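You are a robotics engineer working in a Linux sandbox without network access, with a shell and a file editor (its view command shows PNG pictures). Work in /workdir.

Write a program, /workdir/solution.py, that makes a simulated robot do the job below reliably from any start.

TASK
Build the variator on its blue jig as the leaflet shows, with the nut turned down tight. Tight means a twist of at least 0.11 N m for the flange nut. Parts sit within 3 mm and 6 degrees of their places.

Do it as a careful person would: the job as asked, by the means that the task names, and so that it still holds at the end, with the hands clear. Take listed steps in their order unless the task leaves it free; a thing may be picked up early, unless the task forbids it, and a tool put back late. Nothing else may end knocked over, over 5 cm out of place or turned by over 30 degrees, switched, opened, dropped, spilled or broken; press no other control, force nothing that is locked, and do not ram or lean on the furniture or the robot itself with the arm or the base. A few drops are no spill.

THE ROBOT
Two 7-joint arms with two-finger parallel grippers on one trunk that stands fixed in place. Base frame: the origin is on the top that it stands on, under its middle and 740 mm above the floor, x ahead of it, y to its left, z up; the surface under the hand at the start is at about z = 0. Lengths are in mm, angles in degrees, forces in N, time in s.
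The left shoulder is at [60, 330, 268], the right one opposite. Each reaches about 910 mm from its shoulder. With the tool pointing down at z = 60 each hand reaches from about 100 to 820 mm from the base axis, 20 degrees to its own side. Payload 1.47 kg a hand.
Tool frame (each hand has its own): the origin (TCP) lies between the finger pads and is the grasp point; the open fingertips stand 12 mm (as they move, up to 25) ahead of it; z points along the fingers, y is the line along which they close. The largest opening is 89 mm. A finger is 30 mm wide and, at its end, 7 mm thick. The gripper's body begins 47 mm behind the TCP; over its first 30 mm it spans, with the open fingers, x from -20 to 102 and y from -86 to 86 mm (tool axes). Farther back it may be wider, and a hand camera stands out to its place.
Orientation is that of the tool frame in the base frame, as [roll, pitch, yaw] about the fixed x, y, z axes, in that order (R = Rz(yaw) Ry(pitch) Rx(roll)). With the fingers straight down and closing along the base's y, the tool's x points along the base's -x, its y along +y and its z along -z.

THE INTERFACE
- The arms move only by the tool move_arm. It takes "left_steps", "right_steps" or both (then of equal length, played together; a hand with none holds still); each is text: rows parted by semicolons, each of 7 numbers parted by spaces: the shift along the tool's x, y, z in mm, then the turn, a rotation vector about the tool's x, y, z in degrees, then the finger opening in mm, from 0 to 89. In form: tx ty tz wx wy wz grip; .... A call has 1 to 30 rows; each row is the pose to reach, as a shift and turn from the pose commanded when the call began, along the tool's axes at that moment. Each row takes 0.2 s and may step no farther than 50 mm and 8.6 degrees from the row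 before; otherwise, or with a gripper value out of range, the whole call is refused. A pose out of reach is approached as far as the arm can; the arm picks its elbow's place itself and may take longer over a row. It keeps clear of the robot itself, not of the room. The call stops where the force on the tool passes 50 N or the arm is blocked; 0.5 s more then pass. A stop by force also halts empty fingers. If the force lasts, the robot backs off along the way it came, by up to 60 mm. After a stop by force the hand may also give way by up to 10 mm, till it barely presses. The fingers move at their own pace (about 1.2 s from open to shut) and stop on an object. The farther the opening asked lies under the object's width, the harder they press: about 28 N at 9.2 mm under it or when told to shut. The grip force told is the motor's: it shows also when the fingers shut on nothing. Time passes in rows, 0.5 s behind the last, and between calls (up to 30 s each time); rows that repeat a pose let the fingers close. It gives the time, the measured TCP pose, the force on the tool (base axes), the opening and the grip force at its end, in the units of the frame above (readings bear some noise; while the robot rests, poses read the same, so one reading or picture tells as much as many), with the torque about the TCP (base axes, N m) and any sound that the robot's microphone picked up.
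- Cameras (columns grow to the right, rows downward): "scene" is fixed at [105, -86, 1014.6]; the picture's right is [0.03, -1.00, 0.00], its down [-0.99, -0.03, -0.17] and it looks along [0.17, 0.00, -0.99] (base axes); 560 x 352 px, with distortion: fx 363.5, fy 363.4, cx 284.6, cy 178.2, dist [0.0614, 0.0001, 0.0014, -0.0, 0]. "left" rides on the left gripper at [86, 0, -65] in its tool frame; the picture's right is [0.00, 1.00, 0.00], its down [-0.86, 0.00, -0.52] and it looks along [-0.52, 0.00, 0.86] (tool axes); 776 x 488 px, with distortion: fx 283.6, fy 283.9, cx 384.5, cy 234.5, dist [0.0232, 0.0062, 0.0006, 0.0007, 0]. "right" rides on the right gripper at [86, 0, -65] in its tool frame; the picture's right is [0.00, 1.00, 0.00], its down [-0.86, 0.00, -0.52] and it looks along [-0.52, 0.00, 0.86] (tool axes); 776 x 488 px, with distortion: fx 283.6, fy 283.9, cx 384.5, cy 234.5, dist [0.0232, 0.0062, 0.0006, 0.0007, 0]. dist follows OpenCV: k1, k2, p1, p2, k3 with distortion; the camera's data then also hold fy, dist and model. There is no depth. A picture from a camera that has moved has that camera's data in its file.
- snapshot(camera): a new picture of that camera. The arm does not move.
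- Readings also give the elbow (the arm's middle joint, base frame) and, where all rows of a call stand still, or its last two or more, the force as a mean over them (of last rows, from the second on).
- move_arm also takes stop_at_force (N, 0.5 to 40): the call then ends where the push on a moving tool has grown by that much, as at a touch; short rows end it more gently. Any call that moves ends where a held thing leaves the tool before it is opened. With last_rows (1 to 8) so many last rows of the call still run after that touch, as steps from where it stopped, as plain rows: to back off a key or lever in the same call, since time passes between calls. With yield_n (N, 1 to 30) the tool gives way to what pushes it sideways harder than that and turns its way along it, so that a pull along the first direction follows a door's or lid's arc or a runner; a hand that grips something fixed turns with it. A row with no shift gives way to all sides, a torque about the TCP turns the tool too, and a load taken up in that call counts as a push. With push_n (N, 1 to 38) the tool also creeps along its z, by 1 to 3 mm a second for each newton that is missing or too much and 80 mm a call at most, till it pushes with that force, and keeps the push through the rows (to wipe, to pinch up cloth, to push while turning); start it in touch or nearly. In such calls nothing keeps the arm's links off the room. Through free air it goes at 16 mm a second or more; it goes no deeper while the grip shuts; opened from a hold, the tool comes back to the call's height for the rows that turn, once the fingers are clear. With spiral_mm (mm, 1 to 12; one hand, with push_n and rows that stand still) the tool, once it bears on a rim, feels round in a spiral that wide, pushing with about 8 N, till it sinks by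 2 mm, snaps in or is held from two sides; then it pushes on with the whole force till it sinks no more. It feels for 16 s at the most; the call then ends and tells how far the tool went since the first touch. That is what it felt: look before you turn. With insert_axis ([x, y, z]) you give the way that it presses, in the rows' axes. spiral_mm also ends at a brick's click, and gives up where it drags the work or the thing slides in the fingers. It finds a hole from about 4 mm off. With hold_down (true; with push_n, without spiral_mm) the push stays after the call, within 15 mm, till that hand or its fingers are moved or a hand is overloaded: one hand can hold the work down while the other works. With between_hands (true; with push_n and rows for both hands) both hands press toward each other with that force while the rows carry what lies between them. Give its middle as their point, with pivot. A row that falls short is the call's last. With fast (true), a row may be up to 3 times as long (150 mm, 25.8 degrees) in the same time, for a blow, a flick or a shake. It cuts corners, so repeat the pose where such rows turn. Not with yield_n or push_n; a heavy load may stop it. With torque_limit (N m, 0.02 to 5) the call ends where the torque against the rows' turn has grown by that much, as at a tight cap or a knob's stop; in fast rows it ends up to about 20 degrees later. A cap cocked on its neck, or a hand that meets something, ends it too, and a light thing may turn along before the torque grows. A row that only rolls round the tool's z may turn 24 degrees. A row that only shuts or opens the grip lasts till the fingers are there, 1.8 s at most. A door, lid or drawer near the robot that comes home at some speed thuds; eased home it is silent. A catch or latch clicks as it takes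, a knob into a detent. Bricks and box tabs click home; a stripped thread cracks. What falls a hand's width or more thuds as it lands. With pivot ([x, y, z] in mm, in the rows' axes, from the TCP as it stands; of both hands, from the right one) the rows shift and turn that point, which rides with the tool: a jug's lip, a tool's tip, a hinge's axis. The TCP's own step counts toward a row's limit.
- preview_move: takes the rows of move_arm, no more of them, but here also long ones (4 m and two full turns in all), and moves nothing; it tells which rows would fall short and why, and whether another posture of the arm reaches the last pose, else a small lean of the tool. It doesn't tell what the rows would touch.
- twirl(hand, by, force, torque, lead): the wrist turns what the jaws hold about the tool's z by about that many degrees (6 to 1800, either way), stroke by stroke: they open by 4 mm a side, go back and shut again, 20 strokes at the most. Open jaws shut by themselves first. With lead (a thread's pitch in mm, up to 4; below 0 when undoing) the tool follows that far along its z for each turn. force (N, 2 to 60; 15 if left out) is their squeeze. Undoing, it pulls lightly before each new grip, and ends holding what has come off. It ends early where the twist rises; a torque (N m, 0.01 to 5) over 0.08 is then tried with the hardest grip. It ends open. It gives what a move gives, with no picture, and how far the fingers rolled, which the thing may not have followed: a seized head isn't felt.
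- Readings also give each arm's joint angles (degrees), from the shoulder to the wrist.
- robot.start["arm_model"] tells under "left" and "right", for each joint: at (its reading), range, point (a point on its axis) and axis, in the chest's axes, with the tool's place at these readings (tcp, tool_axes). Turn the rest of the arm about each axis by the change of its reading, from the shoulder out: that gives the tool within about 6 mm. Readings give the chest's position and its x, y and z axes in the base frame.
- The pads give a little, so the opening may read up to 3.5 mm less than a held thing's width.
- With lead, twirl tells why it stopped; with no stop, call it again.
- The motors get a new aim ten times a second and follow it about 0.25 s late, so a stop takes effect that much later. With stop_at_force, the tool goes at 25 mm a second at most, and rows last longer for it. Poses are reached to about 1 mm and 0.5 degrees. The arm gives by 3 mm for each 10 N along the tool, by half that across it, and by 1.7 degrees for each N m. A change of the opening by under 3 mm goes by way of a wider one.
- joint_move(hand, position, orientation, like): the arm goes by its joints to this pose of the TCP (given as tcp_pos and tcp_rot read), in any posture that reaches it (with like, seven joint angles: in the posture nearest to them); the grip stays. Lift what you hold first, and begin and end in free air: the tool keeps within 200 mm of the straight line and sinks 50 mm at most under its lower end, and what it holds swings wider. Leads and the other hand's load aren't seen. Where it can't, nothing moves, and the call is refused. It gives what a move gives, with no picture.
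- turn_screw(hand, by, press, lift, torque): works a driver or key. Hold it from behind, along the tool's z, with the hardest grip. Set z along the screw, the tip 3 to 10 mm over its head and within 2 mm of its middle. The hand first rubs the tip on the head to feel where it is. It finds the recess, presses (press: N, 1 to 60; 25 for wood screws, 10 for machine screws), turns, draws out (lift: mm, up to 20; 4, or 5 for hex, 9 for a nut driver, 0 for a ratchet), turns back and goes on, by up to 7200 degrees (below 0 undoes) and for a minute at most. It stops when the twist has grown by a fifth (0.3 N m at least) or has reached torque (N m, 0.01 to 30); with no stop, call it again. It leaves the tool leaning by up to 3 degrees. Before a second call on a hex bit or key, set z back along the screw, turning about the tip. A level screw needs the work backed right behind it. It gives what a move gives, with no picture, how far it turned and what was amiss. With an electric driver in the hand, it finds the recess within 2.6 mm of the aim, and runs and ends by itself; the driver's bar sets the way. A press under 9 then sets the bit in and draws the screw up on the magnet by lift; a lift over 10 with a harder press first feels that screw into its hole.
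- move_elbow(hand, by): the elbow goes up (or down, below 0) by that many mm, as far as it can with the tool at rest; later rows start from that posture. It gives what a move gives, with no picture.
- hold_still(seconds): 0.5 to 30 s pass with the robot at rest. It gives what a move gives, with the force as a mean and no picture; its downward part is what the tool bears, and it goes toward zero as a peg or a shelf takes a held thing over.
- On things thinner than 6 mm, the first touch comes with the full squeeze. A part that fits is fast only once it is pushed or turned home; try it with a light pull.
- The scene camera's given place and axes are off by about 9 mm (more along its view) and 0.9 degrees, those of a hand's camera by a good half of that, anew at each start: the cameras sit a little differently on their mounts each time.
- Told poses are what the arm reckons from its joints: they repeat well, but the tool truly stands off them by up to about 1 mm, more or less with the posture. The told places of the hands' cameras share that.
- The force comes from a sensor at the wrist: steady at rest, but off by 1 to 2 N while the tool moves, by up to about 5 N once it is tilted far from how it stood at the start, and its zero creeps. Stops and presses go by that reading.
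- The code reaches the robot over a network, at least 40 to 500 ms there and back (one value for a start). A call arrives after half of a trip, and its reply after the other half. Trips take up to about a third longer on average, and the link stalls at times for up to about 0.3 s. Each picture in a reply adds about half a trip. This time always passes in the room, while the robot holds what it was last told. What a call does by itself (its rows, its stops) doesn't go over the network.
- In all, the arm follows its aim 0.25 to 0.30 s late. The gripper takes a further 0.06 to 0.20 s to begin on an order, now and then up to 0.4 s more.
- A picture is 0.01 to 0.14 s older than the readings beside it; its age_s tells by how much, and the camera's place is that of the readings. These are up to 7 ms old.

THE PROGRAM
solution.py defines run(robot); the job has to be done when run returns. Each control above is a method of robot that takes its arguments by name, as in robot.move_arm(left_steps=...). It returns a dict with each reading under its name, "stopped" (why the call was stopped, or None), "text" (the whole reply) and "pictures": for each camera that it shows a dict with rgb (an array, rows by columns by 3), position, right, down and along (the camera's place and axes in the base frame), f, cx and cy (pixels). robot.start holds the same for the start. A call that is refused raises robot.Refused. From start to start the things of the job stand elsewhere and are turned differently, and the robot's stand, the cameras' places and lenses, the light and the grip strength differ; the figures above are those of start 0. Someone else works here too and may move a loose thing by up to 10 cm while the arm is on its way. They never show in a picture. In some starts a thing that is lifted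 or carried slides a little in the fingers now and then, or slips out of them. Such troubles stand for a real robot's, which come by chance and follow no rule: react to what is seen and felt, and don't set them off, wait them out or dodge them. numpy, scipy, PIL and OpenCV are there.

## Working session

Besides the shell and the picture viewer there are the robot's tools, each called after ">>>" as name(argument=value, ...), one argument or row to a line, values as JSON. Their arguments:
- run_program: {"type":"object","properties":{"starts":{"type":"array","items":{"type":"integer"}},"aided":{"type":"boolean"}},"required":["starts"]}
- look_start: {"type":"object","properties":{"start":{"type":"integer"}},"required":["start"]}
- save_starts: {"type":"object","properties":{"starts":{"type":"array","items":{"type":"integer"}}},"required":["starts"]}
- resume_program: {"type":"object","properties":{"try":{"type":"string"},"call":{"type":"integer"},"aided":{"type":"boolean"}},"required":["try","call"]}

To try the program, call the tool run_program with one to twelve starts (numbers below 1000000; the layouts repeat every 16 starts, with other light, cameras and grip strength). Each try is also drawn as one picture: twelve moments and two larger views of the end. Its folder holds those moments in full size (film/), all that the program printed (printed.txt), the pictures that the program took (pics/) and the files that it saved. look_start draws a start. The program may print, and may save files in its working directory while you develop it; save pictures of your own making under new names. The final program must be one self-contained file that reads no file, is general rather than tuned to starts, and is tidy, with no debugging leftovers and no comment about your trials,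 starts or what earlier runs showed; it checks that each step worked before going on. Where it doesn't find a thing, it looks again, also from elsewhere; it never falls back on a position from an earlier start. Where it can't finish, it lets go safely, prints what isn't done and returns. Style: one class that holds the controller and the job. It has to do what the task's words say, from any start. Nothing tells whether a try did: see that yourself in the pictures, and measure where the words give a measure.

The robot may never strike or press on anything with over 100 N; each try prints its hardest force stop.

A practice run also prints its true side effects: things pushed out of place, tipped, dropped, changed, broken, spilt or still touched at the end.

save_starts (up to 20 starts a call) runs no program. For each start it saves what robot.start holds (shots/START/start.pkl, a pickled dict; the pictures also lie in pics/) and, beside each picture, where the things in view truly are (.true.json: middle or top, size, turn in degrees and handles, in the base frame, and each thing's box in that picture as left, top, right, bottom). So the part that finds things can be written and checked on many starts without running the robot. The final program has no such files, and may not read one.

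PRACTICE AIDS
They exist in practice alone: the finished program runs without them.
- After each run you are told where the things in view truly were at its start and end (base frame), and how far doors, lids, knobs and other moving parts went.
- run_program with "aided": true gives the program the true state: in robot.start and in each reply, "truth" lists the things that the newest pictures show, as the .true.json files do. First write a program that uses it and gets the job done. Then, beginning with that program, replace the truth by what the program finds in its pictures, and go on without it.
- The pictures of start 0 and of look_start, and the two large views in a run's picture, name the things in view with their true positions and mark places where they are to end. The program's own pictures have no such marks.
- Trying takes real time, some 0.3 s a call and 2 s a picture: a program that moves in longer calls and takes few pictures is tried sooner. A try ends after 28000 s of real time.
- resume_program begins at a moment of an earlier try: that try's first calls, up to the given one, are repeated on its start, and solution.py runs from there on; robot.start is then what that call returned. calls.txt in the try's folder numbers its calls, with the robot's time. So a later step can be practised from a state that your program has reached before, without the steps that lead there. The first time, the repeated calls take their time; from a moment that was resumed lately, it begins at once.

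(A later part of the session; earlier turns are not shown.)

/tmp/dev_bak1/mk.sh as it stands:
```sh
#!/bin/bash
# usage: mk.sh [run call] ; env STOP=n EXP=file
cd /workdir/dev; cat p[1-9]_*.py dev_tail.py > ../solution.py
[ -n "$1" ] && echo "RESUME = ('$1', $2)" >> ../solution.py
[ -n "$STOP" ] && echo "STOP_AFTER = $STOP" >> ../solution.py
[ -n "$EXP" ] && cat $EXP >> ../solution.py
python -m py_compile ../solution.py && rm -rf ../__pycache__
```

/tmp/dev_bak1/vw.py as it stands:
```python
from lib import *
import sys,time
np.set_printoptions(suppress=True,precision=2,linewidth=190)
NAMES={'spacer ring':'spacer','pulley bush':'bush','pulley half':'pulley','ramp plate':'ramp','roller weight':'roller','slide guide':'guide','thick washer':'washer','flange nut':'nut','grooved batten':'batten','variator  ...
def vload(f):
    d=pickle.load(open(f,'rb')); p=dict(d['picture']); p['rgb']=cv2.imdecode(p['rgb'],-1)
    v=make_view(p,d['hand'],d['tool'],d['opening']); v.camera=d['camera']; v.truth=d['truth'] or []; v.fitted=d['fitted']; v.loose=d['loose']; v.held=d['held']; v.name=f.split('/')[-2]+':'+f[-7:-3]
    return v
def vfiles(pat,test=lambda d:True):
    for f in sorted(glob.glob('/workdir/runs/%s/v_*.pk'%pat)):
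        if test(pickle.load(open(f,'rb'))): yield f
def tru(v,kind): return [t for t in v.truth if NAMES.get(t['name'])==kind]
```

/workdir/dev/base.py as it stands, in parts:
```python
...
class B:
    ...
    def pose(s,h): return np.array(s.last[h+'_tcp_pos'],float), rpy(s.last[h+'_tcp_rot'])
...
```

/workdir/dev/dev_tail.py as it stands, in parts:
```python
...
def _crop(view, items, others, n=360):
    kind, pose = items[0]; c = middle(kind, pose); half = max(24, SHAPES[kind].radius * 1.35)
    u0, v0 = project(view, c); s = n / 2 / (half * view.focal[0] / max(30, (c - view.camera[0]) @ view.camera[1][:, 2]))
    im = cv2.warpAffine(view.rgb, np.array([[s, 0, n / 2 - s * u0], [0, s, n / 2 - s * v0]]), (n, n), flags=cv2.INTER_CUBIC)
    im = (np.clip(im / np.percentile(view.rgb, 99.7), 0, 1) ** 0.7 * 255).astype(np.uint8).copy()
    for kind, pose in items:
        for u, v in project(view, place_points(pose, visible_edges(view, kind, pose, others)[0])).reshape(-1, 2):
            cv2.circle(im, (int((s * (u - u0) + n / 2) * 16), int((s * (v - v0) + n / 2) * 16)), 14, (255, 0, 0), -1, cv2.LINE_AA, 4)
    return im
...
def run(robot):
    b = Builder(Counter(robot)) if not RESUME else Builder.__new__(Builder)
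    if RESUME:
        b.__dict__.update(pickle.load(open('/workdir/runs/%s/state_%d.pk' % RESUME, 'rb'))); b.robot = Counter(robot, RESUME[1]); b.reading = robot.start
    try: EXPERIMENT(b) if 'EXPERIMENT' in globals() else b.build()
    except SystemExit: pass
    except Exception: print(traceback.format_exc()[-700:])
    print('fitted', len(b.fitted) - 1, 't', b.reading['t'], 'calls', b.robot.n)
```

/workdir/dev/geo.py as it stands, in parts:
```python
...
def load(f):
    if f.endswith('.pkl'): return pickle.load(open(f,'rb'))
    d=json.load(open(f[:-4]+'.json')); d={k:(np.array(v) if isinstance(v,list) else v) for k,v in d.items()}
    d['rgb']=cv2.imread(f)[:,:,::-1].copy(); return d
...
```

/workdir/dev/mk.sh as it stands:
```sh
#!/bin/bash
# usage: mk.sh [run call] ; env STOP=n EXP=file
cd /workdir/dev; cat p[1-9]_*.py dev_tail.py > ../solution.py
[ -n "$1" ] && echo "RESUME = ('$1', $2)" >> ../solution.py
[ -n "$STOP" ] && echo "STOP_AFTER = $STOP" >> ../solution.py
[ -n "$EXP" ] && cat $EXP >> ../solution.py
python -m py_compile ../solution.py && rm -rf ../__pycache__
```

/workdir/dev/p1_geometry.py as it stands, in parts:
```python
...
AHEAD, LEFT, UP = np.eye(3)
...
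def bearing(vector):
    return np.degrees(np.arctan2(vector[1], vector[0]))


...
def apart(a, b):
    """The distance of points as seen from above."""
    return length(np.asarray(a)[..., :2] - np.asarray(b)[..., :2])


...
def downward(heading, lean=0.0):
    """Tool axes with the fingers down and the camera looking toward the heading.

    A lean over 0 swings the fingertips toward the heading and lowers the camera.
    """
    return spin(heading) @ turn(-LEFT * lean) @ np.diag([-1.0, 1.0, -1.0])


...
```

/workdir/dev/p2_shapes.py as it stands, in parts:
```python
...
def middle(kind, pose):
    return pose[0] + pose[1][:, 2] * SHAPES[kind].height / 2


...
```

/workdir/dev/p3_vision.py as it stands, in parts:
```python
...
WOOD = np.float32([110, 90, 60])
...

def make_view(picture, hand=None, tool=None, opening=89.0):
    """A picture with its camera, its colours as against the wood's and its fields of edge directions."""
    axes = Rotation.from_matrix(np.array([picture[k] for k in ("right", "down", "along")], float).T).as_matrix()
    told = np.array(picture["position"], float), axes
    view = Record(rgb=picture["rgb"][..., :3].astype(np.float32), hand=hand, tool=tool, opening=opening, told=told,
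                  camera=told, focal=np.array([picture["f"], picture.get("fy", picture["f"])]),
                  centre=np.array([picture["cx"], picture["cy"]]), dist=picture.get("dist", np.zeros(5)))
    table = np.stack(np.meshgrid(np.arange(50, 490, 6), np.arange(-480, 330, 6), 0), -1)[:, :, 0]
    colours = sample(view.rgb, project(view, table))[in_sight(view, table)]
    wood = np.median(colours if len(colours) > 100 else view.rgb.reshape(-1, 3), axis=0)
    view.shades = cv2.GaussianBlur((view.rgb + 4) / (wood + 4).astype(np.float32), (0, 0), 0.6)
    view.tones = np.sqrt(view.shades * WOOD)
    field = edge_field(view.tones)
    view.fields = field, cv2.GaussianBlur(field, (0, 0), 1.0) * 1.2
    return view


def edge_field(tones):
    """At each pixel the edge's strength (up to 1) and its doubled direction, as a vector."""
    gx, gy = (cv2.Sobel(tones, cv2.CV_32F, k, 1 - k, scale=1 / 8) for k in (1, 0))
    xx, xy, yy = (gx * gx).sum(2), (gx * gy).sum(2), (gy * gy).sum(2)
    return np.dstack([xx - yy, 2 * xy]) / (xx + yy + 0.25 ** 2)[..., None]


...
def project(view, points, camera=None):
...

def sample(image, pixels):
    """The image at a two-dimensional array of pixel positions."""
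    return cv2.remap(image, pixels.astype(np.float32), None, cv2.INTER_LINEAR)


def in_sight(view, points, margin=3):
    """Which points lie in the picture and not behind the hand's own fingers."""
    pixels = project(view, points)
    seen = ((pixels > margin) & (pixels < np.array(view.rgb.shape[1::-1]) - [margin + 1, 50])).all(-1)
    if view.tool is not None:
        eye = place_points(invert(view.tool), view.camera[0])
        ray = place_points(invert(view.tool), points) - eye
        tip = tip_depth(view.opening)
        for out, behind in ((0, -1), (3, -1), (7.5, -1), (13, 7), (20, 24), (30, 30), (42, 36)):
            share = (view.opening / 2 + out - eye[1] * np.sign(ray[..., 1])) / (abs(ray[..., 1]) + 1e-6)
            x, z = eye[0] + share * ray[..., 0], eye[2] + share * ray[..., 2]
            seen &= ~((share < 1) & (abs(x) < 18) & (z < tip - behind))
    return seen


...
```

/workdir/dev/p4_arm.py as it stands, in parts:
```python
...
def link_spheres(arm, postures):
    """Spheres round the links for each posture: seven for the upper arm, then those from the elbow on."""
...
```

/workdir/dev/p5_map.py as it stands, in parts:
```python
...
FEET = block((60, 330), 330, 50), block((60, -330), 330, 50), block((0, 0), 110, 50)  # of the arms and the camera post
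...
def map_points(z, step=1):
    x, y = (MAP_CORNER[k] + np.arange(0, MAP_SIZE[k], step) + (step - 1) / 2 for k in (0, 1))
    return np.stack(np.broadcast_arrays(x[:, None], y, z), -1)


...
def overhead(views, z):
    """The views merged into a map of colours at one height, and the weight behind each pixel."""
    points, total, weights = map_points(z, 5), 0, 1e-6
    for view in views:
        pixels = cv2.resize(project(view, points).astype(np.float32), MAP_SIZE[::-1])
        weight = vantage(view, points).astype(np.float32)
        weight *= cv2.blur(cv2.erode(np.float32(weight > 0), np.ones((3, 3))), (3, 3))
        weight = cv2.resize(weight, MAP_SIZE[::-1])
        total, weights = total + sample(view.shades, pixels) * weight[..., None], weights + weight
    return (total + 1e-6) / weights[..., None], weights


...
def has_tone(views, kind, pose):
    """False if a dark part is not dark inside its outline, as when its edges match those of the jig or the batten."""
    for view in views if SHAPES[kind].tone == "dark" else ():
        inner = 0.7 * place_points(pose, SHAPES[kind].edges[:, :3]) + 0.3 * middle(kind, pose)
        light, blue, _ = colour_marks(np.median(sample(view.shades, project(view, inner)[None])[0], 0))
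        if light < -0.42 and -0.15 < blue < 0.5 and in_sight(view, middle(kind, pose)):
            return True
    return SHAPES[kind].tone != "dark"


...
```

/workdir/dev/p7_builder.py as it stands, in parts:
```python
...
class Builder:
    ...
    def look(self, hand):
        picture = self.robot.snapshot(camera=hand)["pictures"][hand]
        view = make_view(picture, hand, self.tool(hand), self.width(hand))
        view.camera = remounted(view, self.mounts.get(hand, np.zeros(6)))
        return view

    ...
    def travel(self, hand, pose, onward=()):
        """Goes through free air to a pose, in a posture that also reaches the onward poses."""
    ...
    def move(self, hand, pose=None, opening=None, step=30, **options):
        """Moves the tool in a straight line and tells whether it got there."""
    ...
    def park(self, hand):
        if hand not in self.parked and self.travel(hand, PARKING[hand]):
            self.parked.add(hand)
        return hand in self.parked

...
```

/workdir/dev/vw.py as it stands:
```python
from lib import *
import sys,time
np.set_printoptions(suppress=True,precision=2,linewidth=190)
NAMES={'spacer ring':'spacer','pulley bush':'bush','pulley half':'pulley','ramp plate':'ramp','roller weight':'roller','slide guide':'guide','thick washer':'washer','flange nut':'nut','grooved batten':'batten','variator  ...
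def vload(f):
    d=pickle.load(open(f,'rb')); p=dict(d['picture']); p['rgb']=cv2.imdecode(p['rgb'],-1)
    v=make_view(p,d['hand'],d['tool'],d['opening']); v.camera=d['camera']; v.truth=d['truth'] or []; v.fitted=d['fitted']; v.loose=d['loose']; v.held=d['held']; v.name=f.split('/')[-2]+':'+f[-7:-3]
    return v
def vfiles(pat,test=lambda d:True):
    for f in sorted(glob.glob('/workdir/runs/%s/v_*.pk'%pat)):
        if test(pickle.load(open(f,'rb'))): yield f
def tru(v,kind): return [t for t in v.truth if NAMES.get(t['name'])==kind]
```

```bash
cd /workdir/dev; cp -r /workdir/dev /tmp/dev_bak_014 2>/dev/null; python - <<'E'
import re
s=open('p3_vision.py').read()
old=s[s.index('def make_view'):s.index('def edge_field')]
new='''def pack(image):
    return np.int16(np.clip(image, -32, 32) * 1000)


def sample(packed, pixels):
    """A packed image's values at a two-dimensional array of pixel positions."""
    return cv2.remap(packed, pixels.astype(np.float32), None, cv2.INTER_LINEAR) * np.float32(0.001)


def make_view(picture, hand, tool, opening):
    """A picture with its camera, its tones as against the wood's and its fields of edge directions."""
    axes = Rotation.from_matrix(np.array([picture[k] for k in ("right", "down", "along")], float).T).as_matrix()
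    told, colours = (np.array(picture["position"], float), axes), picture["rgb"][..., :3] + np.float32(4)
    view = Record(size=np.array(colours.shape[1::-1]), hand=hand, tool=tool, opening=opening, told=told, camera=told,
                  focal=np.array([picture["f"], picture.get("fy", picture["f"])]),
                  centre=np.array([picture["cx"], picture["cy"]]), dist=picture.get("dist", np.zeros(5)))
    table = np.stack(np.meshgrid(np.arange(50, 490, 6), np.arange(-480, 330, 6), 0), -1)[:, :, 0]
    columns, rows = project(view, table)[in_sight(view, table)].astype(int).T
    wood = np.median(colours[rows, columns] if len(rows) > 100 else colours.reshape(-1, 3), axis=0)
    tones = np.sqrt(cv2.GaussianBlur(colours / wood, (0, 0), 0.6) * WOOD)
    field = edge_field(tones)
    view.tones, view.fields = pack(tones), (pack(field), pack(cv2.GaussianBlur(field, (0, 0), 1.0) * 1.2))
    return view


def shades_at(view, pixels):
    """The colours at these pixels, as multiples of the wood's."""
    return sample(view.tones, pixels) ** 2 / WOOD


'''
s=s.replace(old,new)
old=s[s.index('def sample(image, pixels)'):s.index('def in_sight')]
s=s.replace(old,'')
s=s.replace("np.array(view.rgb.shape[1::-1]) - [margin + 1, 50]","view.size - [margin + 1, 50]")
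open('p3_vision.py','w').write(s)
s=open('p5_map.py').read()
s=s.replace("sample(view.shades, pixels)","shades_at(view, pixels)").replace("sample(view.shades, project(view, inner)[None])[0]","shades_at(view, project(view, inner)[None])[0]")
s=s.replace("return np.stack(np.broadcast_arrays(x[:, None], y, z), -1)","return np.stack(np.broadcast_arrays(x[:, None], y, z), -1, dtype=np.float32)")
open('p5_map.py','w').write(s)
s=open('dev_tail.py').read()
s=s.replace("    im = cv2.warpAffine(view.rgb,","    rgb = (view.tones * np.float32(0.001)) ** 2\n    im = cv2.warpAffine(rgb,").replace("np.percentile(view.rgb, 99.7)","np.percentile(rgb, 99.7)")
s=s.replace("""    print('fitted', len(b.fitted) - 1, 't', b.reading['t'], 'calls', b.robot.n)""","""    import resource
    print('fitted', len(b.fitted) - 1, 't', b.reading['t'], 'calls', b.robot.n, 'MB', resource.getrusage(0).ru_maxrss // 1024)""")
open('dev_tail.py','w').write(s)
E
grep -n "\.rgb\|\.shades" *.py | grep -v "^t[0-9]\|^m[0-9]\|^e[0-9]" ; cat lib.py; cat t11.py; cat pick.py; cat crops.py; python -c "import numpy, cv2, scipy; print(numpy.__version__, cv2.__version__, scipy.__version__)"
```

```text
c1.py:79:        o=sample(v.rgb,project(v,P)).astype(np.float32); b=((o[...,2]>o[...,0]*1.15)&in_sight(v,P)).astype(np.float32)
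lib.py:12:    im=gam(cv2.warpAffine(view.rgb,M,(n,n),flags=cv2.INTER_CUBIC),g).copy()
import glob,pickle,json,os
_d=os.path.dirname(os.path.abspath(__file__))
for _f in sorted(glob.glob(_d+'/p[0-9]_*.py')): exec(compile(open(_f).read(),_f,'exec'))
from geo import gam,save,grid,load
def dview(d,hand=None,opening=89):
    tool=None
    if hand and 'tcp' in d: tool=(np.array(d['tcp'][hand][0],float),Rotation.from_euler('xyz',d['tcp'][hand][1],degrees=True).as_matrix())
    return make_view(d,hand,tool,opening)
def overlay(view,items,c,half,n=400,g=0.7,others=()):
    u0,v0=project(view,np.array(c,float)); s=n/2/(half*view.focal[0]/((np.array(c)-view.camera[0])@view.camera[1][:,2]))
    M=np.array([[s,0,n/2-s*u0],[0,s,n/2-s*v0]])
    im=gam(cv2.warpAffine(view.rgb,M,(n,n),flags=cv2.INTER_CUBIC),g).copy()
    for kind,pose in items:
        pts,_=visible_edges(view,kind,pose,others)
        for u,v in project(view,place_points(pose,pts)):
            cv2.circle(im,(int((s*(u-u0)+n/2)*16),int((s*(v-v0)+n/2)*16)),16,(255,0,0),-1,cv2.LINE_AA,4)
    return im
def rundir(s): return glob.glob(f'/workdir/runs/00[78]_start{s}')[0]
def views_of(s,names):
    out=[]
    for n in names:
        d=load(f'{rundir(s)}/{n}.pkl'); v=dview(d,d['hand']); v.truth=d['truth']; out.append(v)
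    return out
from t7 import *
import sys
M=pickle.load(open('mounts.pk','rb'))
for s in range(int(sys.argv[1]),16,2):
    V=survey(s); T=truth(V); t=time.time()
    r=read_room(V,Record(leaflet=(485,-1000,1000))); j=M[s,'right'][1]
    b=[(c,tt['yaw']) for k,c,tt in T if k=='batten'][0]
    out='%d'%s
    known=[Record(kind='jig',pose=j)]+r.battens
    for kind in ("pulley", "ramp", "washer", "spacer", "bush", "nut", "roller", "guide"):
        n=STEPS.count(kind)
        P=find_parts(V,r,kind,n,known); known+=P
        tr=[c for k,c,_ in T if k==kind]
        for p in P:
            c=middle(kind,p.pose); d=min(tr,key=lambda x:apart(x,c))
            if length(d-c)>3 or p.merit<0.55 or abs(d[2]-c[2])>1.2: out+='\n    %s %s true %s merit %.2f'%(kind,c.round(),d,p.merit)
        for c in tr:
            if not any(apart(middle(kind,p.pose),c)<4 for p in P): out+='\n    MISSED %s %s'%(kind,c)
    pickle.dump((r,known[0],known[1+len(r.battens):]),open('census%d.pk'%s,'wb'))
    print(out,round(time.time()-t,1),flush=True)
import sys,glob,cv2
from geo import grid
fs=[]
for a in sys.argv[1:]:
    r,n,*k=a.split(':'); fs+=[f for f in sorted(glob.glob('/workdir/runs/%s/c_%04d_*'%(r,int(n)))) if not k or k[0] in f]
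ims=[cv2.imread(f) for f in fs]
if len(ims)>8: ims=[cv2.resize(i,(270,270),interpolation=cv2.INTER_AREA) for i in ims]
cv2.imwrite('a.png',grid(ims,4 if len(ims)<=8 else 5))
import sys,glob,cv2,numpy as np
from geo import grid
d=glob.glob('/workdir/runs/'+sys.argv[1]+'*')[0]; lo=int(sys.argv[2]) if len(sys.argv)>2 else 0; hi=int(sys.argv[3]) if len(sys.argv)>3 else 9999
fs=[f for f in sorted(glob.glob(d+'/c_*.jpg')) if lo<=int(f.split('/')[-1].split('_')[1])<=hi and (len(sys.argv)<5 or any(k in f for k in sys.argv[4:]))]
ims=[cv2.imread(f) for f in fs][:24]
if len(ims)>8: ims=[cv2.resize(i,(270,270),interpolation=cv2.INTER_AREA) for i in ims]
cv2.imwrite('a.png',grid(ims,4 if len(ims)<=8 else 5 if len(ims)<=20 else 6))
2.3.5 4.12.0 1.16.1
```

```bash
cd /workdir/dev; sed -i 's/im=gam(cv2.warpAffine(view.rgb,M/im=gam(cv2.warpAffine((view.tones*np.float32(0.001))**2,M/' lib.py; echo 'import resource; print("MB", resource.getrusage(0).ru_maxrss//1024)' >> t11.py; export OMP_NUM_THREADS=1; python t11.py 0 > o0.txt 2>&1 & python t11.py 1 > o1.txt 2>&1; wait; cat o0.txt o1.txt; cat t7.py | head -30; cat /workdir/runs/014_start13/calls.txt | sed -n 430,445p | cut -c1-400; grep -n "JM" /workdir/runs/014_start13/log.txt | cut -c1-250
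```

```text
0 18.3
2 16.8
4 16.2
6 15.5
8 14.7
10 14.4
12 14.3
14 14.6
MB 345
1
    roller [ 435. -490.    9.] true [ 436. -493.    9.] merit 1.33 17.5
3 16.9
5 15.6
7 15.4
9
    spacer [ 194. -159.    3.] true [ 194. -160.    3.] merit 0.54 14.2
11 14.2
13
    roller [ 351. -238.   17.] true [ 351. -238.   20.] merit 1.07 14.3
15
    roller [ 307. -223.    7.] true [ 307. -226.    7.] merit 0.67 14.1
MB 339
from lib import *
from t5 import survey
import time
np.set_printoptions(suppress=True,precision=2,linewidth=190)
NAMES={'spacer ring':'spacer','pulley bush':'bush','pulley half':'pulley','ramp plate':'ramp','roller weight':'roller','slide guide':'guide','thick washer':'washer','flange nut':'nut','grooved batten':'batten','variator leaflet':'leaflet'}
def truth(V):
    T={}
    for v in V:
        for t in v.truth:
            if t['name'] in NAMES: T[(NAMES[t['name']],)+tuple(t['centre'])]=t
    return [(k[0],np.array(k[1:]),t) for k,t in T.items()]
if __name__=='__main__':
  M=pickle.load(open('mounts.pk','rb')); R={}
  for s in range(16):
    V=survey(s); T=truth(V); t=time.time(); O,W=overhead(V,10); t=time.time()-t
    L,U,Y=colour_marks(O); L0=L-surroundings(L,120)
    F=cv2.GaussianBlur(np.dstack([L0,U,Y]),(0,0),3)
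    for k,c,tt in T:
        if k=='roller' and c[2]>12: k='roller_hi'
        if k=='ramp': c=c+[26,0,0]
        if k=='leaflet': c=c+[-91,0,0]
        R.setdefault(k,[]).append(map_value(F,c))
    j=M[s,'right'][1][0]
    R.setdefault('plate',[]).extend(map_value(F,j+np.array([[0,40,0],[0,-40,0],[30,0,0]])))
    R.setdefault('wall',[]).append(map_value(F,j+[0,-525,0]))
    P=np.c_[np.random.uniform(20,480,300),np.random.uniform(-480,200,300),np.zeros(300)]
    ok=(apart(P,j)>85)&(apart(P,(60,-330))>70)&(apart(P,(0,0))>70)
    for k,c,tt in T: ok&=apart(P,c)>{'batten':125,'pulley':60,'ramp':52}.get(k,25)
    R.setdefault('wood',[]).extend(map_value(F,P[ok]))
    print(s,len(T),round(t,2),end='; ')
430 804.1 s move_arm
431 805.1 s move_arm
432 806.2 s move_arm
433 806.5 s snapshot
434 808.1 s move_arm
435 810.6 s joint_move
436 812.8 s joint_move
437 813.9 s joint_move
438 815.0 s joint_move
439 816.1 s joint_move
440 817.2 s joint_move
441 818.4 s joint_move
442 819.6 s joint_move
443 820.9 s move_arm
444 823.2 s joint_move
445 823.4 s snapshot
516:436 813s JM right [-2 -9 0 146 0 43 -27] [-3 -11 2 143 0 48 -26] stopped (right hand): the arm was blocked (forearm on something outside); the commanded pose is now the measured one
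518:437 814s JM right [0 -4 0 141 0 43 -25] [-3 -11 2 143 0 47 -26] stopped (right hand): the arm was blocked (forearm on something outside); the commanded pose is now the measured one
519:438 815s JM right [20 -4 -20 141 -2 43 -24] [-3 -11 2 143 0 47 -25] stopped (right hand): the arm was blocked (forearm on something outside); the commanded pose is now the measured one
521:439 816s JM right [22 1 -20 135 0 44 -24] [-3 -11 2 143 0 46 -25] stopped (right hand): the arm was blocked (forearm on something outside); the commanded pose is now the measured one
522:440 817s JM right [2 1 0 135 0 44 -24] [-3 -11 2 143 0 46 -25] stopped (right hand): the arm was blocked (forearm on something outside); the commanded pose is now the measured one
523:441 818s JM right [42 1 -40 135 1 44 -24] [-3 -10 2 143 0 46 -25] stopped (right hand): the arm was blocked (forearm on something outside); the commanded pose is now the measured one
524:442 820s JM right [45 -3 -36 137 1 44 -24] [-2 -10 2 142 1 46 -25] stopped (right hand): the arm was blocked (forearm on something outside); the commanded pose is now the measured one
```

```bash
cd /workdir/dev; ls /workdir/runs/014_start13 | grep -v "^c_\|^v_" | head -30; ls /workdir/runs/014_start13/film; python - <<'E'
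import cv2,glob,numpy as np
ims=[]
for s in (0,1,13,9):
    f=glob.glob('/workdir/shots/%d/pics/*scene.png'%s)[0]
    im=cv2.imread(f); im=(np.clip(im/np.percentile(im,99.5),0,1)**0.6*255).astype(np.uint8)
    ims.append(cv2.resize(im,None,fx=1.4,fy=1.4,interpolation=cv2.INTER_CUBIC))
cv2.imwrite('a.png',np.vstack([np.hstack(ims[:2]),np.hstack(ims[2:])]))
E
```

```text
calls.txt
crops
film
film.png
log.txt
pics
printed.txt
solution.py
state_115.pk
state_138.pk
state_159.pk
state_180.pk
state_214.pk
state_244.pk
state_263.pk
state_284.pk
state_306.pk
state_335.pk
state_40.pk
state_414.pk
state_433.pk
state_465.pk
state_60.pk
state_96.pk
00_0s.png
01_26s.png
02_70s.png
03_130s.png
04_180s.png
05_256s.png
06_320s.png
07_443s.png
08_546s.png
09_678s.png
10_965s.png
11_1019s.png
```

View /workdir/dev/a.png

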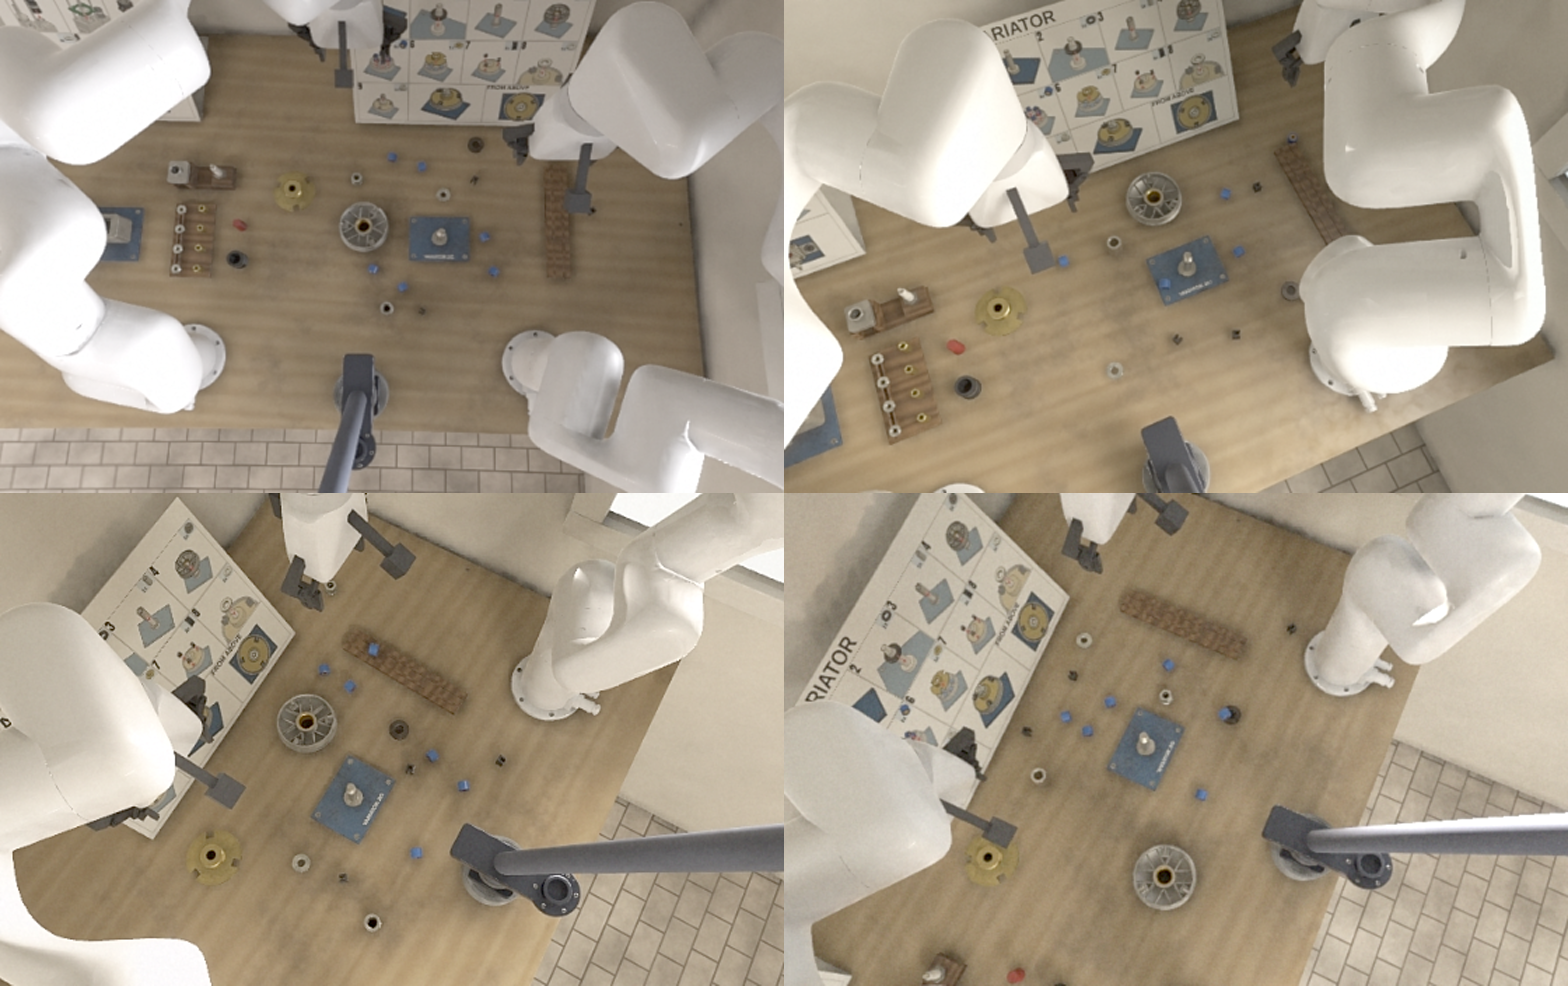

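```bash
cd /workdir/dev; cat > x2.py <<'E'
def EXPERIMENT(b):
    b.park('left')
    for p,h,l in (((400,-250,450),-125,50),((330,-300,520),-150,50),((300,-200,450),-100,50),((420,-330,480),-160,55),((330,-150,560),-120,45)):
        ok=b.travel('right',(np.array(p,float),downward(h,l)))
        print(p,ok)
        if ok: print(b.look('right').n)
E
EXP=x2.py ./mk.sh 014_start13 40
```

```text
(no output)
```

>>> resume_program(
  try="014_start13",
  call=40,
  aided=true,
)

```text
start 13: the program ran to its end; ended at 103 s after 9 calls; force stops 0; side effects: none; picture: runs/015_start13/film.png
truly, at the start (base frame, mm): spacer ring middle [244.0, -135.0, 3.0], turned 137.0 degrees; pulley bush middle [125.0, 159.0, 20.0], turned -110.0 degrees; pulley half middle [383.0, -67.0, 17.0], turned -173.0 degrees; ramp plate middle [394.0, 191.0, 11.0], turned 164.0 degrees; roller weight middle [355.0, -162.0, 9.0], turned -108.0 degrees; roller weight middle [119.0, 34.0, 9.0], turned 33.0 degrees; roller weight middle [351.0, -238.0, 20.0], turned -74.0 degrees; roller weight middle [410.0, -167.0, 9.0], turned -138.0 degrees; roller weight middle [104.0, -99.0, 9.0], turned -145.0 degrees; roller weight middle [173.0, -120.0, 9.0], turned -23.0 degrees; slide guide middle [70.0, -168.0, 9.0], turned 174.0 degrees; slide guide middle [194.0, -82.0, 9.0], turned 103.0 degrees; slide guide middle [199.0, 123.0, 9.0], turned 40.0 degrees; thick washer middle [270.0, 134.0, 2.0], turned 153.0 degrees; flange nut middle [486.0, -315.0, 7.0], turned -156.0 degrees; grooved batten middle [289.0, -234.0, 7.0], turned -94.0 degrees
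truly, at the end (base frame, mm): spacer ring middle [244.0, -135.0, 3.0], turned 137.0 degrees; pulley bush middle [125.0, 159.0, 20.0], turned -110.0 degrees; pulley half middle [383.0, -67.0, 17.0], turned -173.0 degrees; ramp plate middle [394.0, 191.0, 11.0], turned 164.0 degrees; roller weight middle [355.0, -162.0, 9.0], turned -108.0 degrees; roller weight middle [119.0, 34.0, 9.0], turned 33.0 degrees; roller weight middle [351.0, -238.0, 20.0], turned -74.0 degrees; roller weight middle [410.0, -167.0, 9.0], turned -138.0 degrees; roller weight middle [104.0, -99.0, 9.0], turned -145.0 degrees; roller weight middle [173.0, -120.0, 9.0], turned -23.0 degrees; slide guide middle [70.0, -168.0, 9.0], turned 174.0 degrees; slide guide middle [194.0, -82.0, 9.0], turned 103.0 degrees; slide guide middle [199.0, 123.0, 9.0], turned 40.0 degrees; thick washer middle [270.0, 134.0, 2.0], turned 153.0 degrees; flange nut middle [486.0, -315.0, 7.0], turned -156.0 degrees
(400, -250, 450) True
43
(330, -300, 520) True
45
(300, -200, 450) True
47
(420, -330, 480) True
49
(330, -150, 560) False
fitted 0 t 103.0 calls 49 MB 135
```

```bash
cd /workdir/dev; python - <<'E'
from vw import *
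ims=[]
for f in vfiles('015_start13'):
    d=pickle.load(open(f,'rb')); im=cv2.imdecode(d['picture']['rgb'],-1)[:,:,::-1].copy(); print(f,d['camera'][0],d['camera'][1][:,2])
    ims.append(im)
cv2.imwrite('a.png',np.vstack([np.hstack(ims[:2]),np.hstack(ims[2:])]))
E
```

```text
/workdir/runs/015_start13/v_0043.pk [ 455.35 -167.76  419.66] [-0.57 -0.81 -0.15]
/workdir/runs/015_start13/v_0045.pk [ 414.89 -249.51  488.97] [-0.86 -0.49 -0.15]
/workdir/runs/015_start13/v_0047.pk [ 315.07 -101.49  418.8 ] [-0.17 -0.97 -0.14]
/workdir/runs/015_start13/v_0049.pk [ 509.55 -296.46  440.18] [-0.94 -0.34 -0.06]
```

View /workdir/dev/a.png

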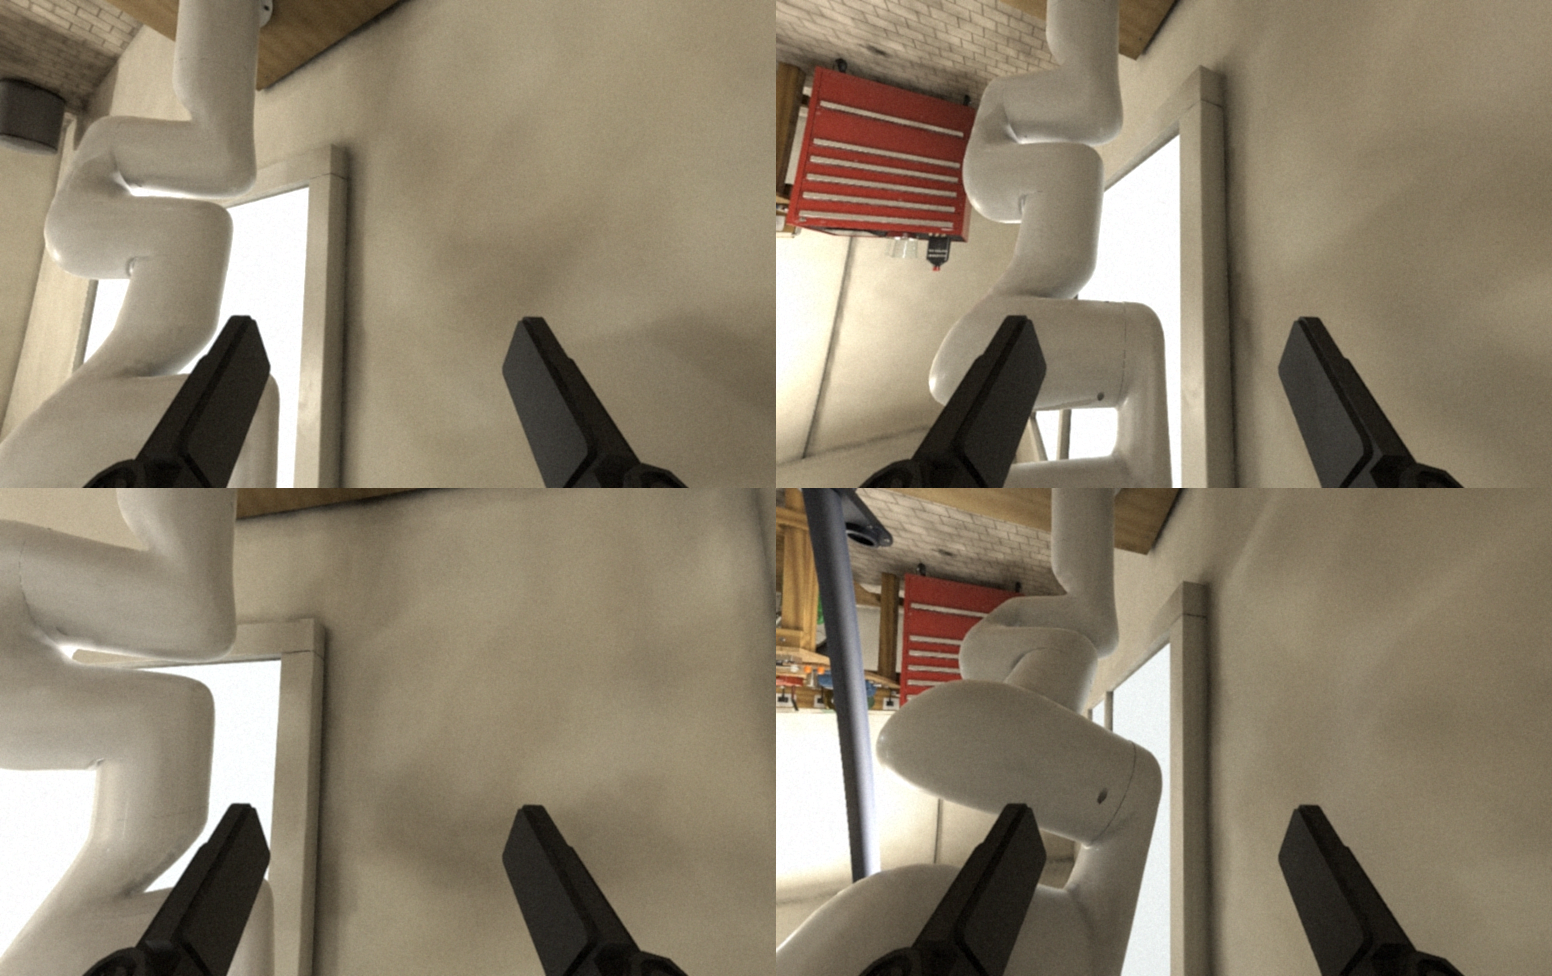

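```bash
cd /workdir/dev; python - <<'E'
from vw import *
V=[vload(f) for f in vfiles('015_start13')]
for name,px in (('front corner',[(331,144),(425,66),(314,130),(408,93)]),('wall corner',[(345,149),(447,75),(325,138),(427,96)]),('table corner',[(261,90),(360,58),None,(373,66)])):
    f=lambda p:np.concatenate([project(v,p)-q for v,q in zip(V,px) if q])
    r=least_squares(f,[100,-480,300]); print(name,r.x,r.fun)
st=pickle.load(open('/workdir/runs/014_start13/state_40.pk','rb')); print(st['room'].wall, st['fitted'][0].pose)
arm=st['arms']['right']
for q in ([-3,-11,2,143,0,48,-26],[-2,-10,2,142,1,46,-25]):
    print(link_spheres(arm,np.array([q],float))[0].round())
E
grep -h "JM" /workdir/runs/01[34]_*/log.txt | cut -c1-130; grep -n "^43[3-6] " /workdir/runs/014_start13/log.txt | cut -c1-200
```

```text
front corner [ 146.61 -463.79  211.91] [ 0.38 -0.28  0.16 -0.7  -0.84  1.04 -0.18 -0.06]
wall corner [ 148.55 -496.18  210.5 ] [ 1.4   1.19 -2.13 -2.71 -1.89  2.47  1.42 -0.53]
table corner [-113.92 -490.93    0.26] [-0.73  0.02  1.65  0.34 -0.97 -0.38]
-490.0 (array([250.72,   5.15,   0.  ]), array([[ 1., -0.,  0.],
       [ 0.,  1.,  0.],
       [ 0.,  0.,  1.]]))
[[  64. -255.  268.   55.]
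 [  56. -405.  268.   55.]
 [  44. -274.  369.   58.]
 [  38. -384.  369.   58.]
 [  22. -313.  469.   58.]
 [  20. -343.  469.   58.]
 [   5. -327.  556.   58.]
 [  56. -328.  566.   60.]
 [  57. -258.  565.   60.]
 [  55. -398.  566.   60.]
 [ 125. -259.  527.   55.]
 [ 122. -399.  528.   55.]
 [ 186. -269.  493.   55.]
 [ 184. -393.  494.   55.]
 [ 264. -332.  449.   58.]
 [ 363. -279.  394.   50.]
 [ 361. -389.  394.   50.]
 [ 362. -334.  394.   50.]
 [ 438. -336.  387.   50.]
 [ 438. -336.  337.   50.]]
[[  63. -255.  268.   55.]
 [  58. -405.  268.   55.]
 [  44. -274.  369.   58.]
 [  41. -384.  369.   58.]
 [  25. -314.  470.   58.]
 [  24. -344.  470.   58.]
 [  10. -328.  556.   58.]
 [  61. -328.  566.   60.]
 [  61. -258.  565.   60.]
 [  61. -398.  566.   60.]
 [ 129. -258.  527.   55.]
 [ 129. -398.  528.   55.]
 [ 190. -267.  493.   55.]
 [ 190. -391.  494.   55.]
 [ 269. -329.  449.   58.]
 [ 368. -274.  394.   50.]
 [ 367. -384.  394.   50.]
 [ 367. -329.  394.   50.]
 [ 444. -330.  390.   50.]
 [ 445. -330.  340.   50.]]
72 179s JM left [19 32 52 93 -45 77 45] [17 33 55 94 -46 77 45] stopped (left hand): the held thing left the tool; the commanded p
436 813s JM right [-2 -9 0 146 0 43 -27] [-3 -11 2 143 0 48 -26] stopped (right hand): the arm was blocked (forearm on something o
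437 814s JM right [0 -4 0 141 0 43 -25] [-3 -11 2 143 0 47 -26] stopped (right hand): the arm was blocked (forearm on something ou
438 815s JM right [20 -4 -20 141 -2 43 -24] [-3 -11 2 143 0 47 -25] stopped (right hand): the arm was blocked (forearm on somethin
439 816s JM right [22 1 -20 135 0 44 -24] [-3 -11 2 143 0 46 -25] stopped (right hand): the arm was blocked (forearm on something 
440 817s JM right [2 1 0 135 0 44 -24] [-3 -11 2 143 0 46 -25] stopped (right hand): the arm was blocked (forearm on something out
441 818s JM right [42 1 -40 135 1 44 -24] [-3 -10 2 143 0 46 -25] stopped (right hand): the arm was blocked (forearm on something 
442 820s JM right [45 -3 -36 137 1 44 -24] [-2 -10 2 142 1 46 -25] stopped (right hand): the arm was blocked (forearm on something
320 612s JM right [53 -9 0 144 -0 45 114] [51 -9 2 144 0 45 114] stopped (right hand): the held thing left the tool; the commanded
511:433 806s seated washer [251.20 4.41 66.90] [0.20 -0.77 0.00] 12.94 0.82
512:433 806s checkpoint 14
513:433 806s PLAN nut seat_goals right 18.00 [485.41 -313.99 28.99] -154.25 -0.00
514:434 808s mv right [400.00 -340.00 380.00] [0.30 0.10 0.00] [0.10 -0.20 0.10] 27.30 None
515:435 811s jm left [-15 -39 0 134 0 85 -15] [-14 -40 -1 134 -0 85 -14] None
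516:436 813s JM right [-2 -9 0 146 0 43 -27] [-3 -11 2 143 0 48 -26] stopped (right hand): the arm was blocked (forearm on something outside); the commanded pose is now the measured one
517:436 813s no way right [431.38 -340.06 120.50] 1
```

```bash
cd /workdir/dev; python - <<'E'
from vw import *
for s in range(16):
    r,j,P=pickle.load(open('census%d.pk'%s,'rb')); 
    near=[(p.kind,middle(p.kind,p.pose)[:2].round().tolist(),int(min(apart(middle(p.kind,p.pose),f.centre) for f in FEET))) for p in P if min(apart(middle(p.kind,p.pose),f.centre) for f in FEET)<135]
    print(s,r.wall,j.pose[0][:2].round(),round(bearing(j.pose[1][:,0]),1),r.leaflet,near)
E
tail -32 /workdir/runs/014_start1/log.txt | cut -c1-150
cat > x2.py <<'E'
def EXPERIMENT(b):
    b.park('left')
    nut=np.array([122.,-392,7]); inward=bearing(np.array([60,-330,0])-nut)
    b.move('right',opening=28)
    for off,lean in ((0,30),(0,20),(30,30),(-30,30),(180,-45),(180,-60),(180,-72),(150,-60),(210,-60)):
        axes=downward(inward+(off if lean>0 else off-180),lean) if lean>0 else downward(inward+off,lean)
        tool=nut-axes[:,2]*19,axes
        for back in (140,180,230):
            start=tool[0]-axes[:,2]*back+UP*(40 if lean<-50 else 0),axes
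            ok=b.travel('right',start)
            if ok: break
        print(off,lean,back,ok,start[0])
        if ok:
            d=(tool[0]-start[0])@axes
            r=b.robot.r.preview_move(right_steps='; '.join('%.1f %.1f %.1f 0 0 0 28'%tuple(d*k/20) for k in range(1,21)))
            print('   ',r['text'][:420])
E
EXP=x2.py ./mk.sh 014_start1 471
```

```text
0 -637.0 [ 301. -144.] -0.0 (np.float32(545.0), np.float32(-393.0), np.float32(33.0)) []
1 -637.0 [ 300. -144.] 0.0 (np.float32(544.0), np.float32(-353.0), np.float32(65.0)) [('nut', [122.0, -391.0], 87)]
2 -540.0 [299. -46.] -0.2 (np.float32(531.0), np.float32(-272.0), np.float32(156.0)) []
3 -542.0 [300. -46.] 0.0 (np.float32(512.0), np.float32(-212.0), np.float32(218.0)) [('roller', [131.0, -221.0], 130)]
4 -543.0 [299. -46.] 0.1 (np.float32(546.0), np.float32(-257.0), np.float32(169.0)) []
5 -640.0 [ 300. -145.] 0.1 (np.float32(550.0), np.float32(-433.0), np.float32(-8.0)) []
6 -590.0 [250. -94.] -0.0 (np.float32(499.0), np.float32(-302.0), np.float32(123.0)) [('washer', [106.0, 13.0], 106), ('spacer', [117.0, -44.0], 124), ('nut', [149.0, -252.0], 117)]
7 -494.0 [249.   5.] 0.0 (np.float32(492.0), np.float32(-205.0), np.float32(223.0)) [('spacer', [117.0, 59.0], 131), ('roller', [189.0, -299.0], 132), ('guide', [129.0, -5.0], 129)]
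8 -542.0 [300. -46.] -0.0 (np.float32(550.0), np.float32(-254.0), np.float32(171.0)) [('roller', [60.0, -95.0], 112)]
9 -538.0 [299. -44.] 0.1 (np.float32(532.0), np.float32(-175.0), np.float32(186.0)) [('guide', [160.0, -351.0], 102)]
10 -539.0 [299. -45.] 0.1 (np.float32(544.0), np.float32(-257.0), np.float32(166.0)) []
11 -540.0 [300. -44.] -0.0 (np.float32(544.0), np.float32(-257.0), np.float32(166.0)) [('roller', [130.0, -218.0], 131)]
12 -540.0 [301. -46.] 0.0 (np.float32(526.0), np.float32(-139.0), np.float32(294.0)) [('guide', [181.0, -340.0], 121)]
13 -491.0 [249.   5.] 0.2 (np.float32(494.0), np.float32(-205.0), np.float32(223.0)) [('roller', [118.0, 33.0], 122)]
14 -540.0 [300. -44.] 0.0 (np.float32(544.0), np.float32(-256.0), np.float32(167.0)) []
15 -541.0 [299. -45.] -0.0 (np.float32(526.0), np.float32(-297.0), np.float32(106.0)) [('guide', [114.0, -40.0], 120)]
564 1087s jm right [-20 -34 -13 141 -3 88 -35] [-19 -34 -14 140 -4 88 -35] None
565 1090s jm right [-2 -26 0 117 0 89 -2] [-2 -26 0 116 0 89 -2] None
566 1091s jm left [10 -11 -0 114 16 83 -40] [6 -10 3 113 16 84 -41] None
567 1093s jm left [33 18 0 93 32 81 -67] [31 18 2 93 32 81 -66] None
568 1095s jm left [56 47 0 73 49 79 -93] [54 47 3 73 47 78 -92] None
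568 1095s REFUSED left [68 69 0 42 60 84 -111] [131.48 -388.11 120.74]
568 1095s REFUSED left [60 70 20 44 42 78 -108] [131.48 -388.11 120.74]
568 1095s REFUSED left [53 74 40 45 23 73 -102] [131.48 -388.11 120.74]
568 1095s REFUSED left [75 71 -20 41 78 90 -113] [131.48 -388.11 120.74]
569 1099s jm left [47 45 11 64 22 71 -97] [46 45 12 64 20 71 -96] None
569 1099s REFUSED left [46 82 65 46 -4 71 -93] [131.48 -388.11 120.74]
569 1099s no way left [131.48 -388.11 120.74] 8
569 1099s OUT OF REACH nut
570 1104s jm left [15 3 6 99 10 78 -55] [17 3 4 99 10 78 -55] None
571 1107s jm left [-15 -39 0 134 0 85 -15] [-14 -39 -0 134 -0 85 -14] None
572 1111s jm right [13 -38 0 153 -16 70 109] [12 -38 1 153 -15 70 108] None
574 1114s jm right [23 -40 0 158 -8 49 28] [23 -40 0 158 -8 49 27] None
576 1117s jm right [48 -10 0 129 -10 73 142] [46 -10 2 129 -10 73 142] None
578 1121s jm right [41 -20 1 137 -3 75 48] [40 -20 2 136 -3 75 47] None
579 1124s jm right [36 -30 1 144 3 77 -47] [37 -30 0 144 3 77 -47] None
580 1126s jm right [31 -39 0 152 10 79 -142] [32 -40 -1 152 9 79 -142] None
582 1129s jm right [15 -33 -1 134 5 84 -72] [15 -32 -0 134 5 84 -72] None
583 1132s jm right [-2 -26 0 117 0 89 -2] [-3 -26 1 117 0 89 -2] None
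584 1135s jm left [13 -30 -0 136 -6 79 61] [13 -30 -0 136 -6 79 60] None
585 1138s jm left [41 -20 0 138 -12 72 136] [39 -20 2 138 -11 72 135] None
587 1141s jm left [42 -24 0 146 -14 48 50] [40 -24 1 146 -13 48 49] None
589 1144s jm left [58 9 0 106 -8 77 151] [59 9 -1 106 -8 77 151] None
591 1148s jm left [52 -5 -1 120 -1 77 55] [52 -5 -1 120 -1 76 55] None
592 1150s jm left [46 -19 -0 134 5 76 -40] [48 -19 -2 134 5 76 -39] None
593 1153s jm left [39 -33 0 148 12 75 -135] [40 -33 -1 148 11 75 -135] None
594 1153s SEEK nut 8 [270.93 -105.45 17.50] [0.53 -0.82 -0.21] 0.73
594 1153s OUT OF REACH nut
```

>>> resume_program(
  try="014_start1",
  call=471,
  aided=true,
)

```text
start 1: the program ran to its end; ended at 879 s after 15 calls; force stops 0; side effects: none; picture: runs/016_start1/film.png
truly, at the start (base frame, mm): spacer ring middle [197.0, -294.0, 3.0], turned 86.0 degrees; pulley bush middle [383.0, -44.0, 20.0], turned 125.0 degrees; pulley half middle [444.0, -141.0, 17.0], turned -161.0 degrees; ramp plate middle [355.0, 173.0, 11.0], turned 81.0 degrees; roller weight middle [436.0, -493.0, 9.0], turned 13.0 degrees; roller weight middle [287.0, -98.0, 17.0], turned 64.0 degrees; roller weight middle [406.0, -266.0, 9.0], turned 134.0 degrees; roller weight middle [462.0, -428.0, 7.0], turned -120.0 degrees; roller weight middle [295.0, -241.0, 9.0], turned 97.0 degrees; roller weight middle [397.0, 47.0, 9.0], turned 178.0 degrees; slide guide middle [396.0, -324.0, 9.0], turned -90.0 degrees; slide guide middle [162.0, -175.0, 9.0], turned -111.0 degrees; slide guide middle [192.0, -82.0, 9.0], turned -64.0 degrees; thick washer middle [186.0, 32.0, 2.0], turned 110.0 degrees; grooved batten middle [337.0, -410.0, 7.0], turned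 -88.0 degrees; variator leaflet middle [639.0, -145.0, 133.0], turned -90.0 degrees
truly, at the end (base frame, mm): pulley half middle [300.0, -145.0, 39.0], turned 151.0 degrees; ramp plate middle [300.0, -144.0, 54.0], turned 30.0 degrees; slide guide middle [318.0, -112.0, 49.0], turned 61.0 degrees; slide guide middle [262.0, -145.0, 49.0], turned -177.0 degrees; slide guide middle [319.0, -176.0, 49.0], turned -59.0 degrees; thick washer middle [300.0, -145.0, 67.0], turned 120.0 degrees; flange nut middle [122.0, -393.0, 7.0], turned 77.0 degrees; grooved batten middle [337.0, -410.0, 7.0], turned -88.0 degrees; reed valve middle [420.0, 375.0, 31.0], turned -90.0 degrees; head washer middle [350.0, 374.0, 15.0], turned -90.0 degrees; head washer middle [310.0, 374.0, 15.0], turned -90.0 degrees; sleeve nut middle [350.0, 328.0, 18.0], turned -39.0 degrees; sleeve nut middle [310.0, 328.0, 18.0], turned -56.0 degrees; head washer middle [270.0, 374.0, 15.0], turned -90.0 degrees; short spark plug middle [420.0, 295.0, 45.0], turned -90.0 degrees; sleeve nut middle [270.0, 328.0, 18.0], turned -73.0 degrees
0 30 140 True [ 178.21 -448.21  144.7 ]
    every row is in reach
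0 20 140 True [ 160.45 -430.45  156.41]
    right hand would fall short: row 20 (row 20: the arm would meet the robot's body; short by 4.0 mm and 0.0 degrees; no clear posture reaches the last pose from here; it does with the tool turned by [0.0, 15.0, 4.0] degrees about the base axes)
30 30 140 True [ 198.79 -412.58  144.7 ]
    right hand would fall short: row 16, 17, 18, 19, 20 (row 16: the arm would meet the robot's body; short by 9.0 mm and 0.0 degrees; no clear posture reaches the last pose from here)
-30 30 230 False [ 154.22 -512.26  222.64]
180 -45 230 False [ 246.5  -516.5   183.07]
180 -60 230 False [ 274.48 -544.48  171.5 ]
180 -72 230 False [ 289.45 -559.45  123.95]
150 -60 230 False [ 177.81 -600.29  171.5 ]
210 -60 140 True [ 255.01 -427.64  126.5 ]
    every row is in reach
fitted 14 t 878.7 calls 482 MB 102
```

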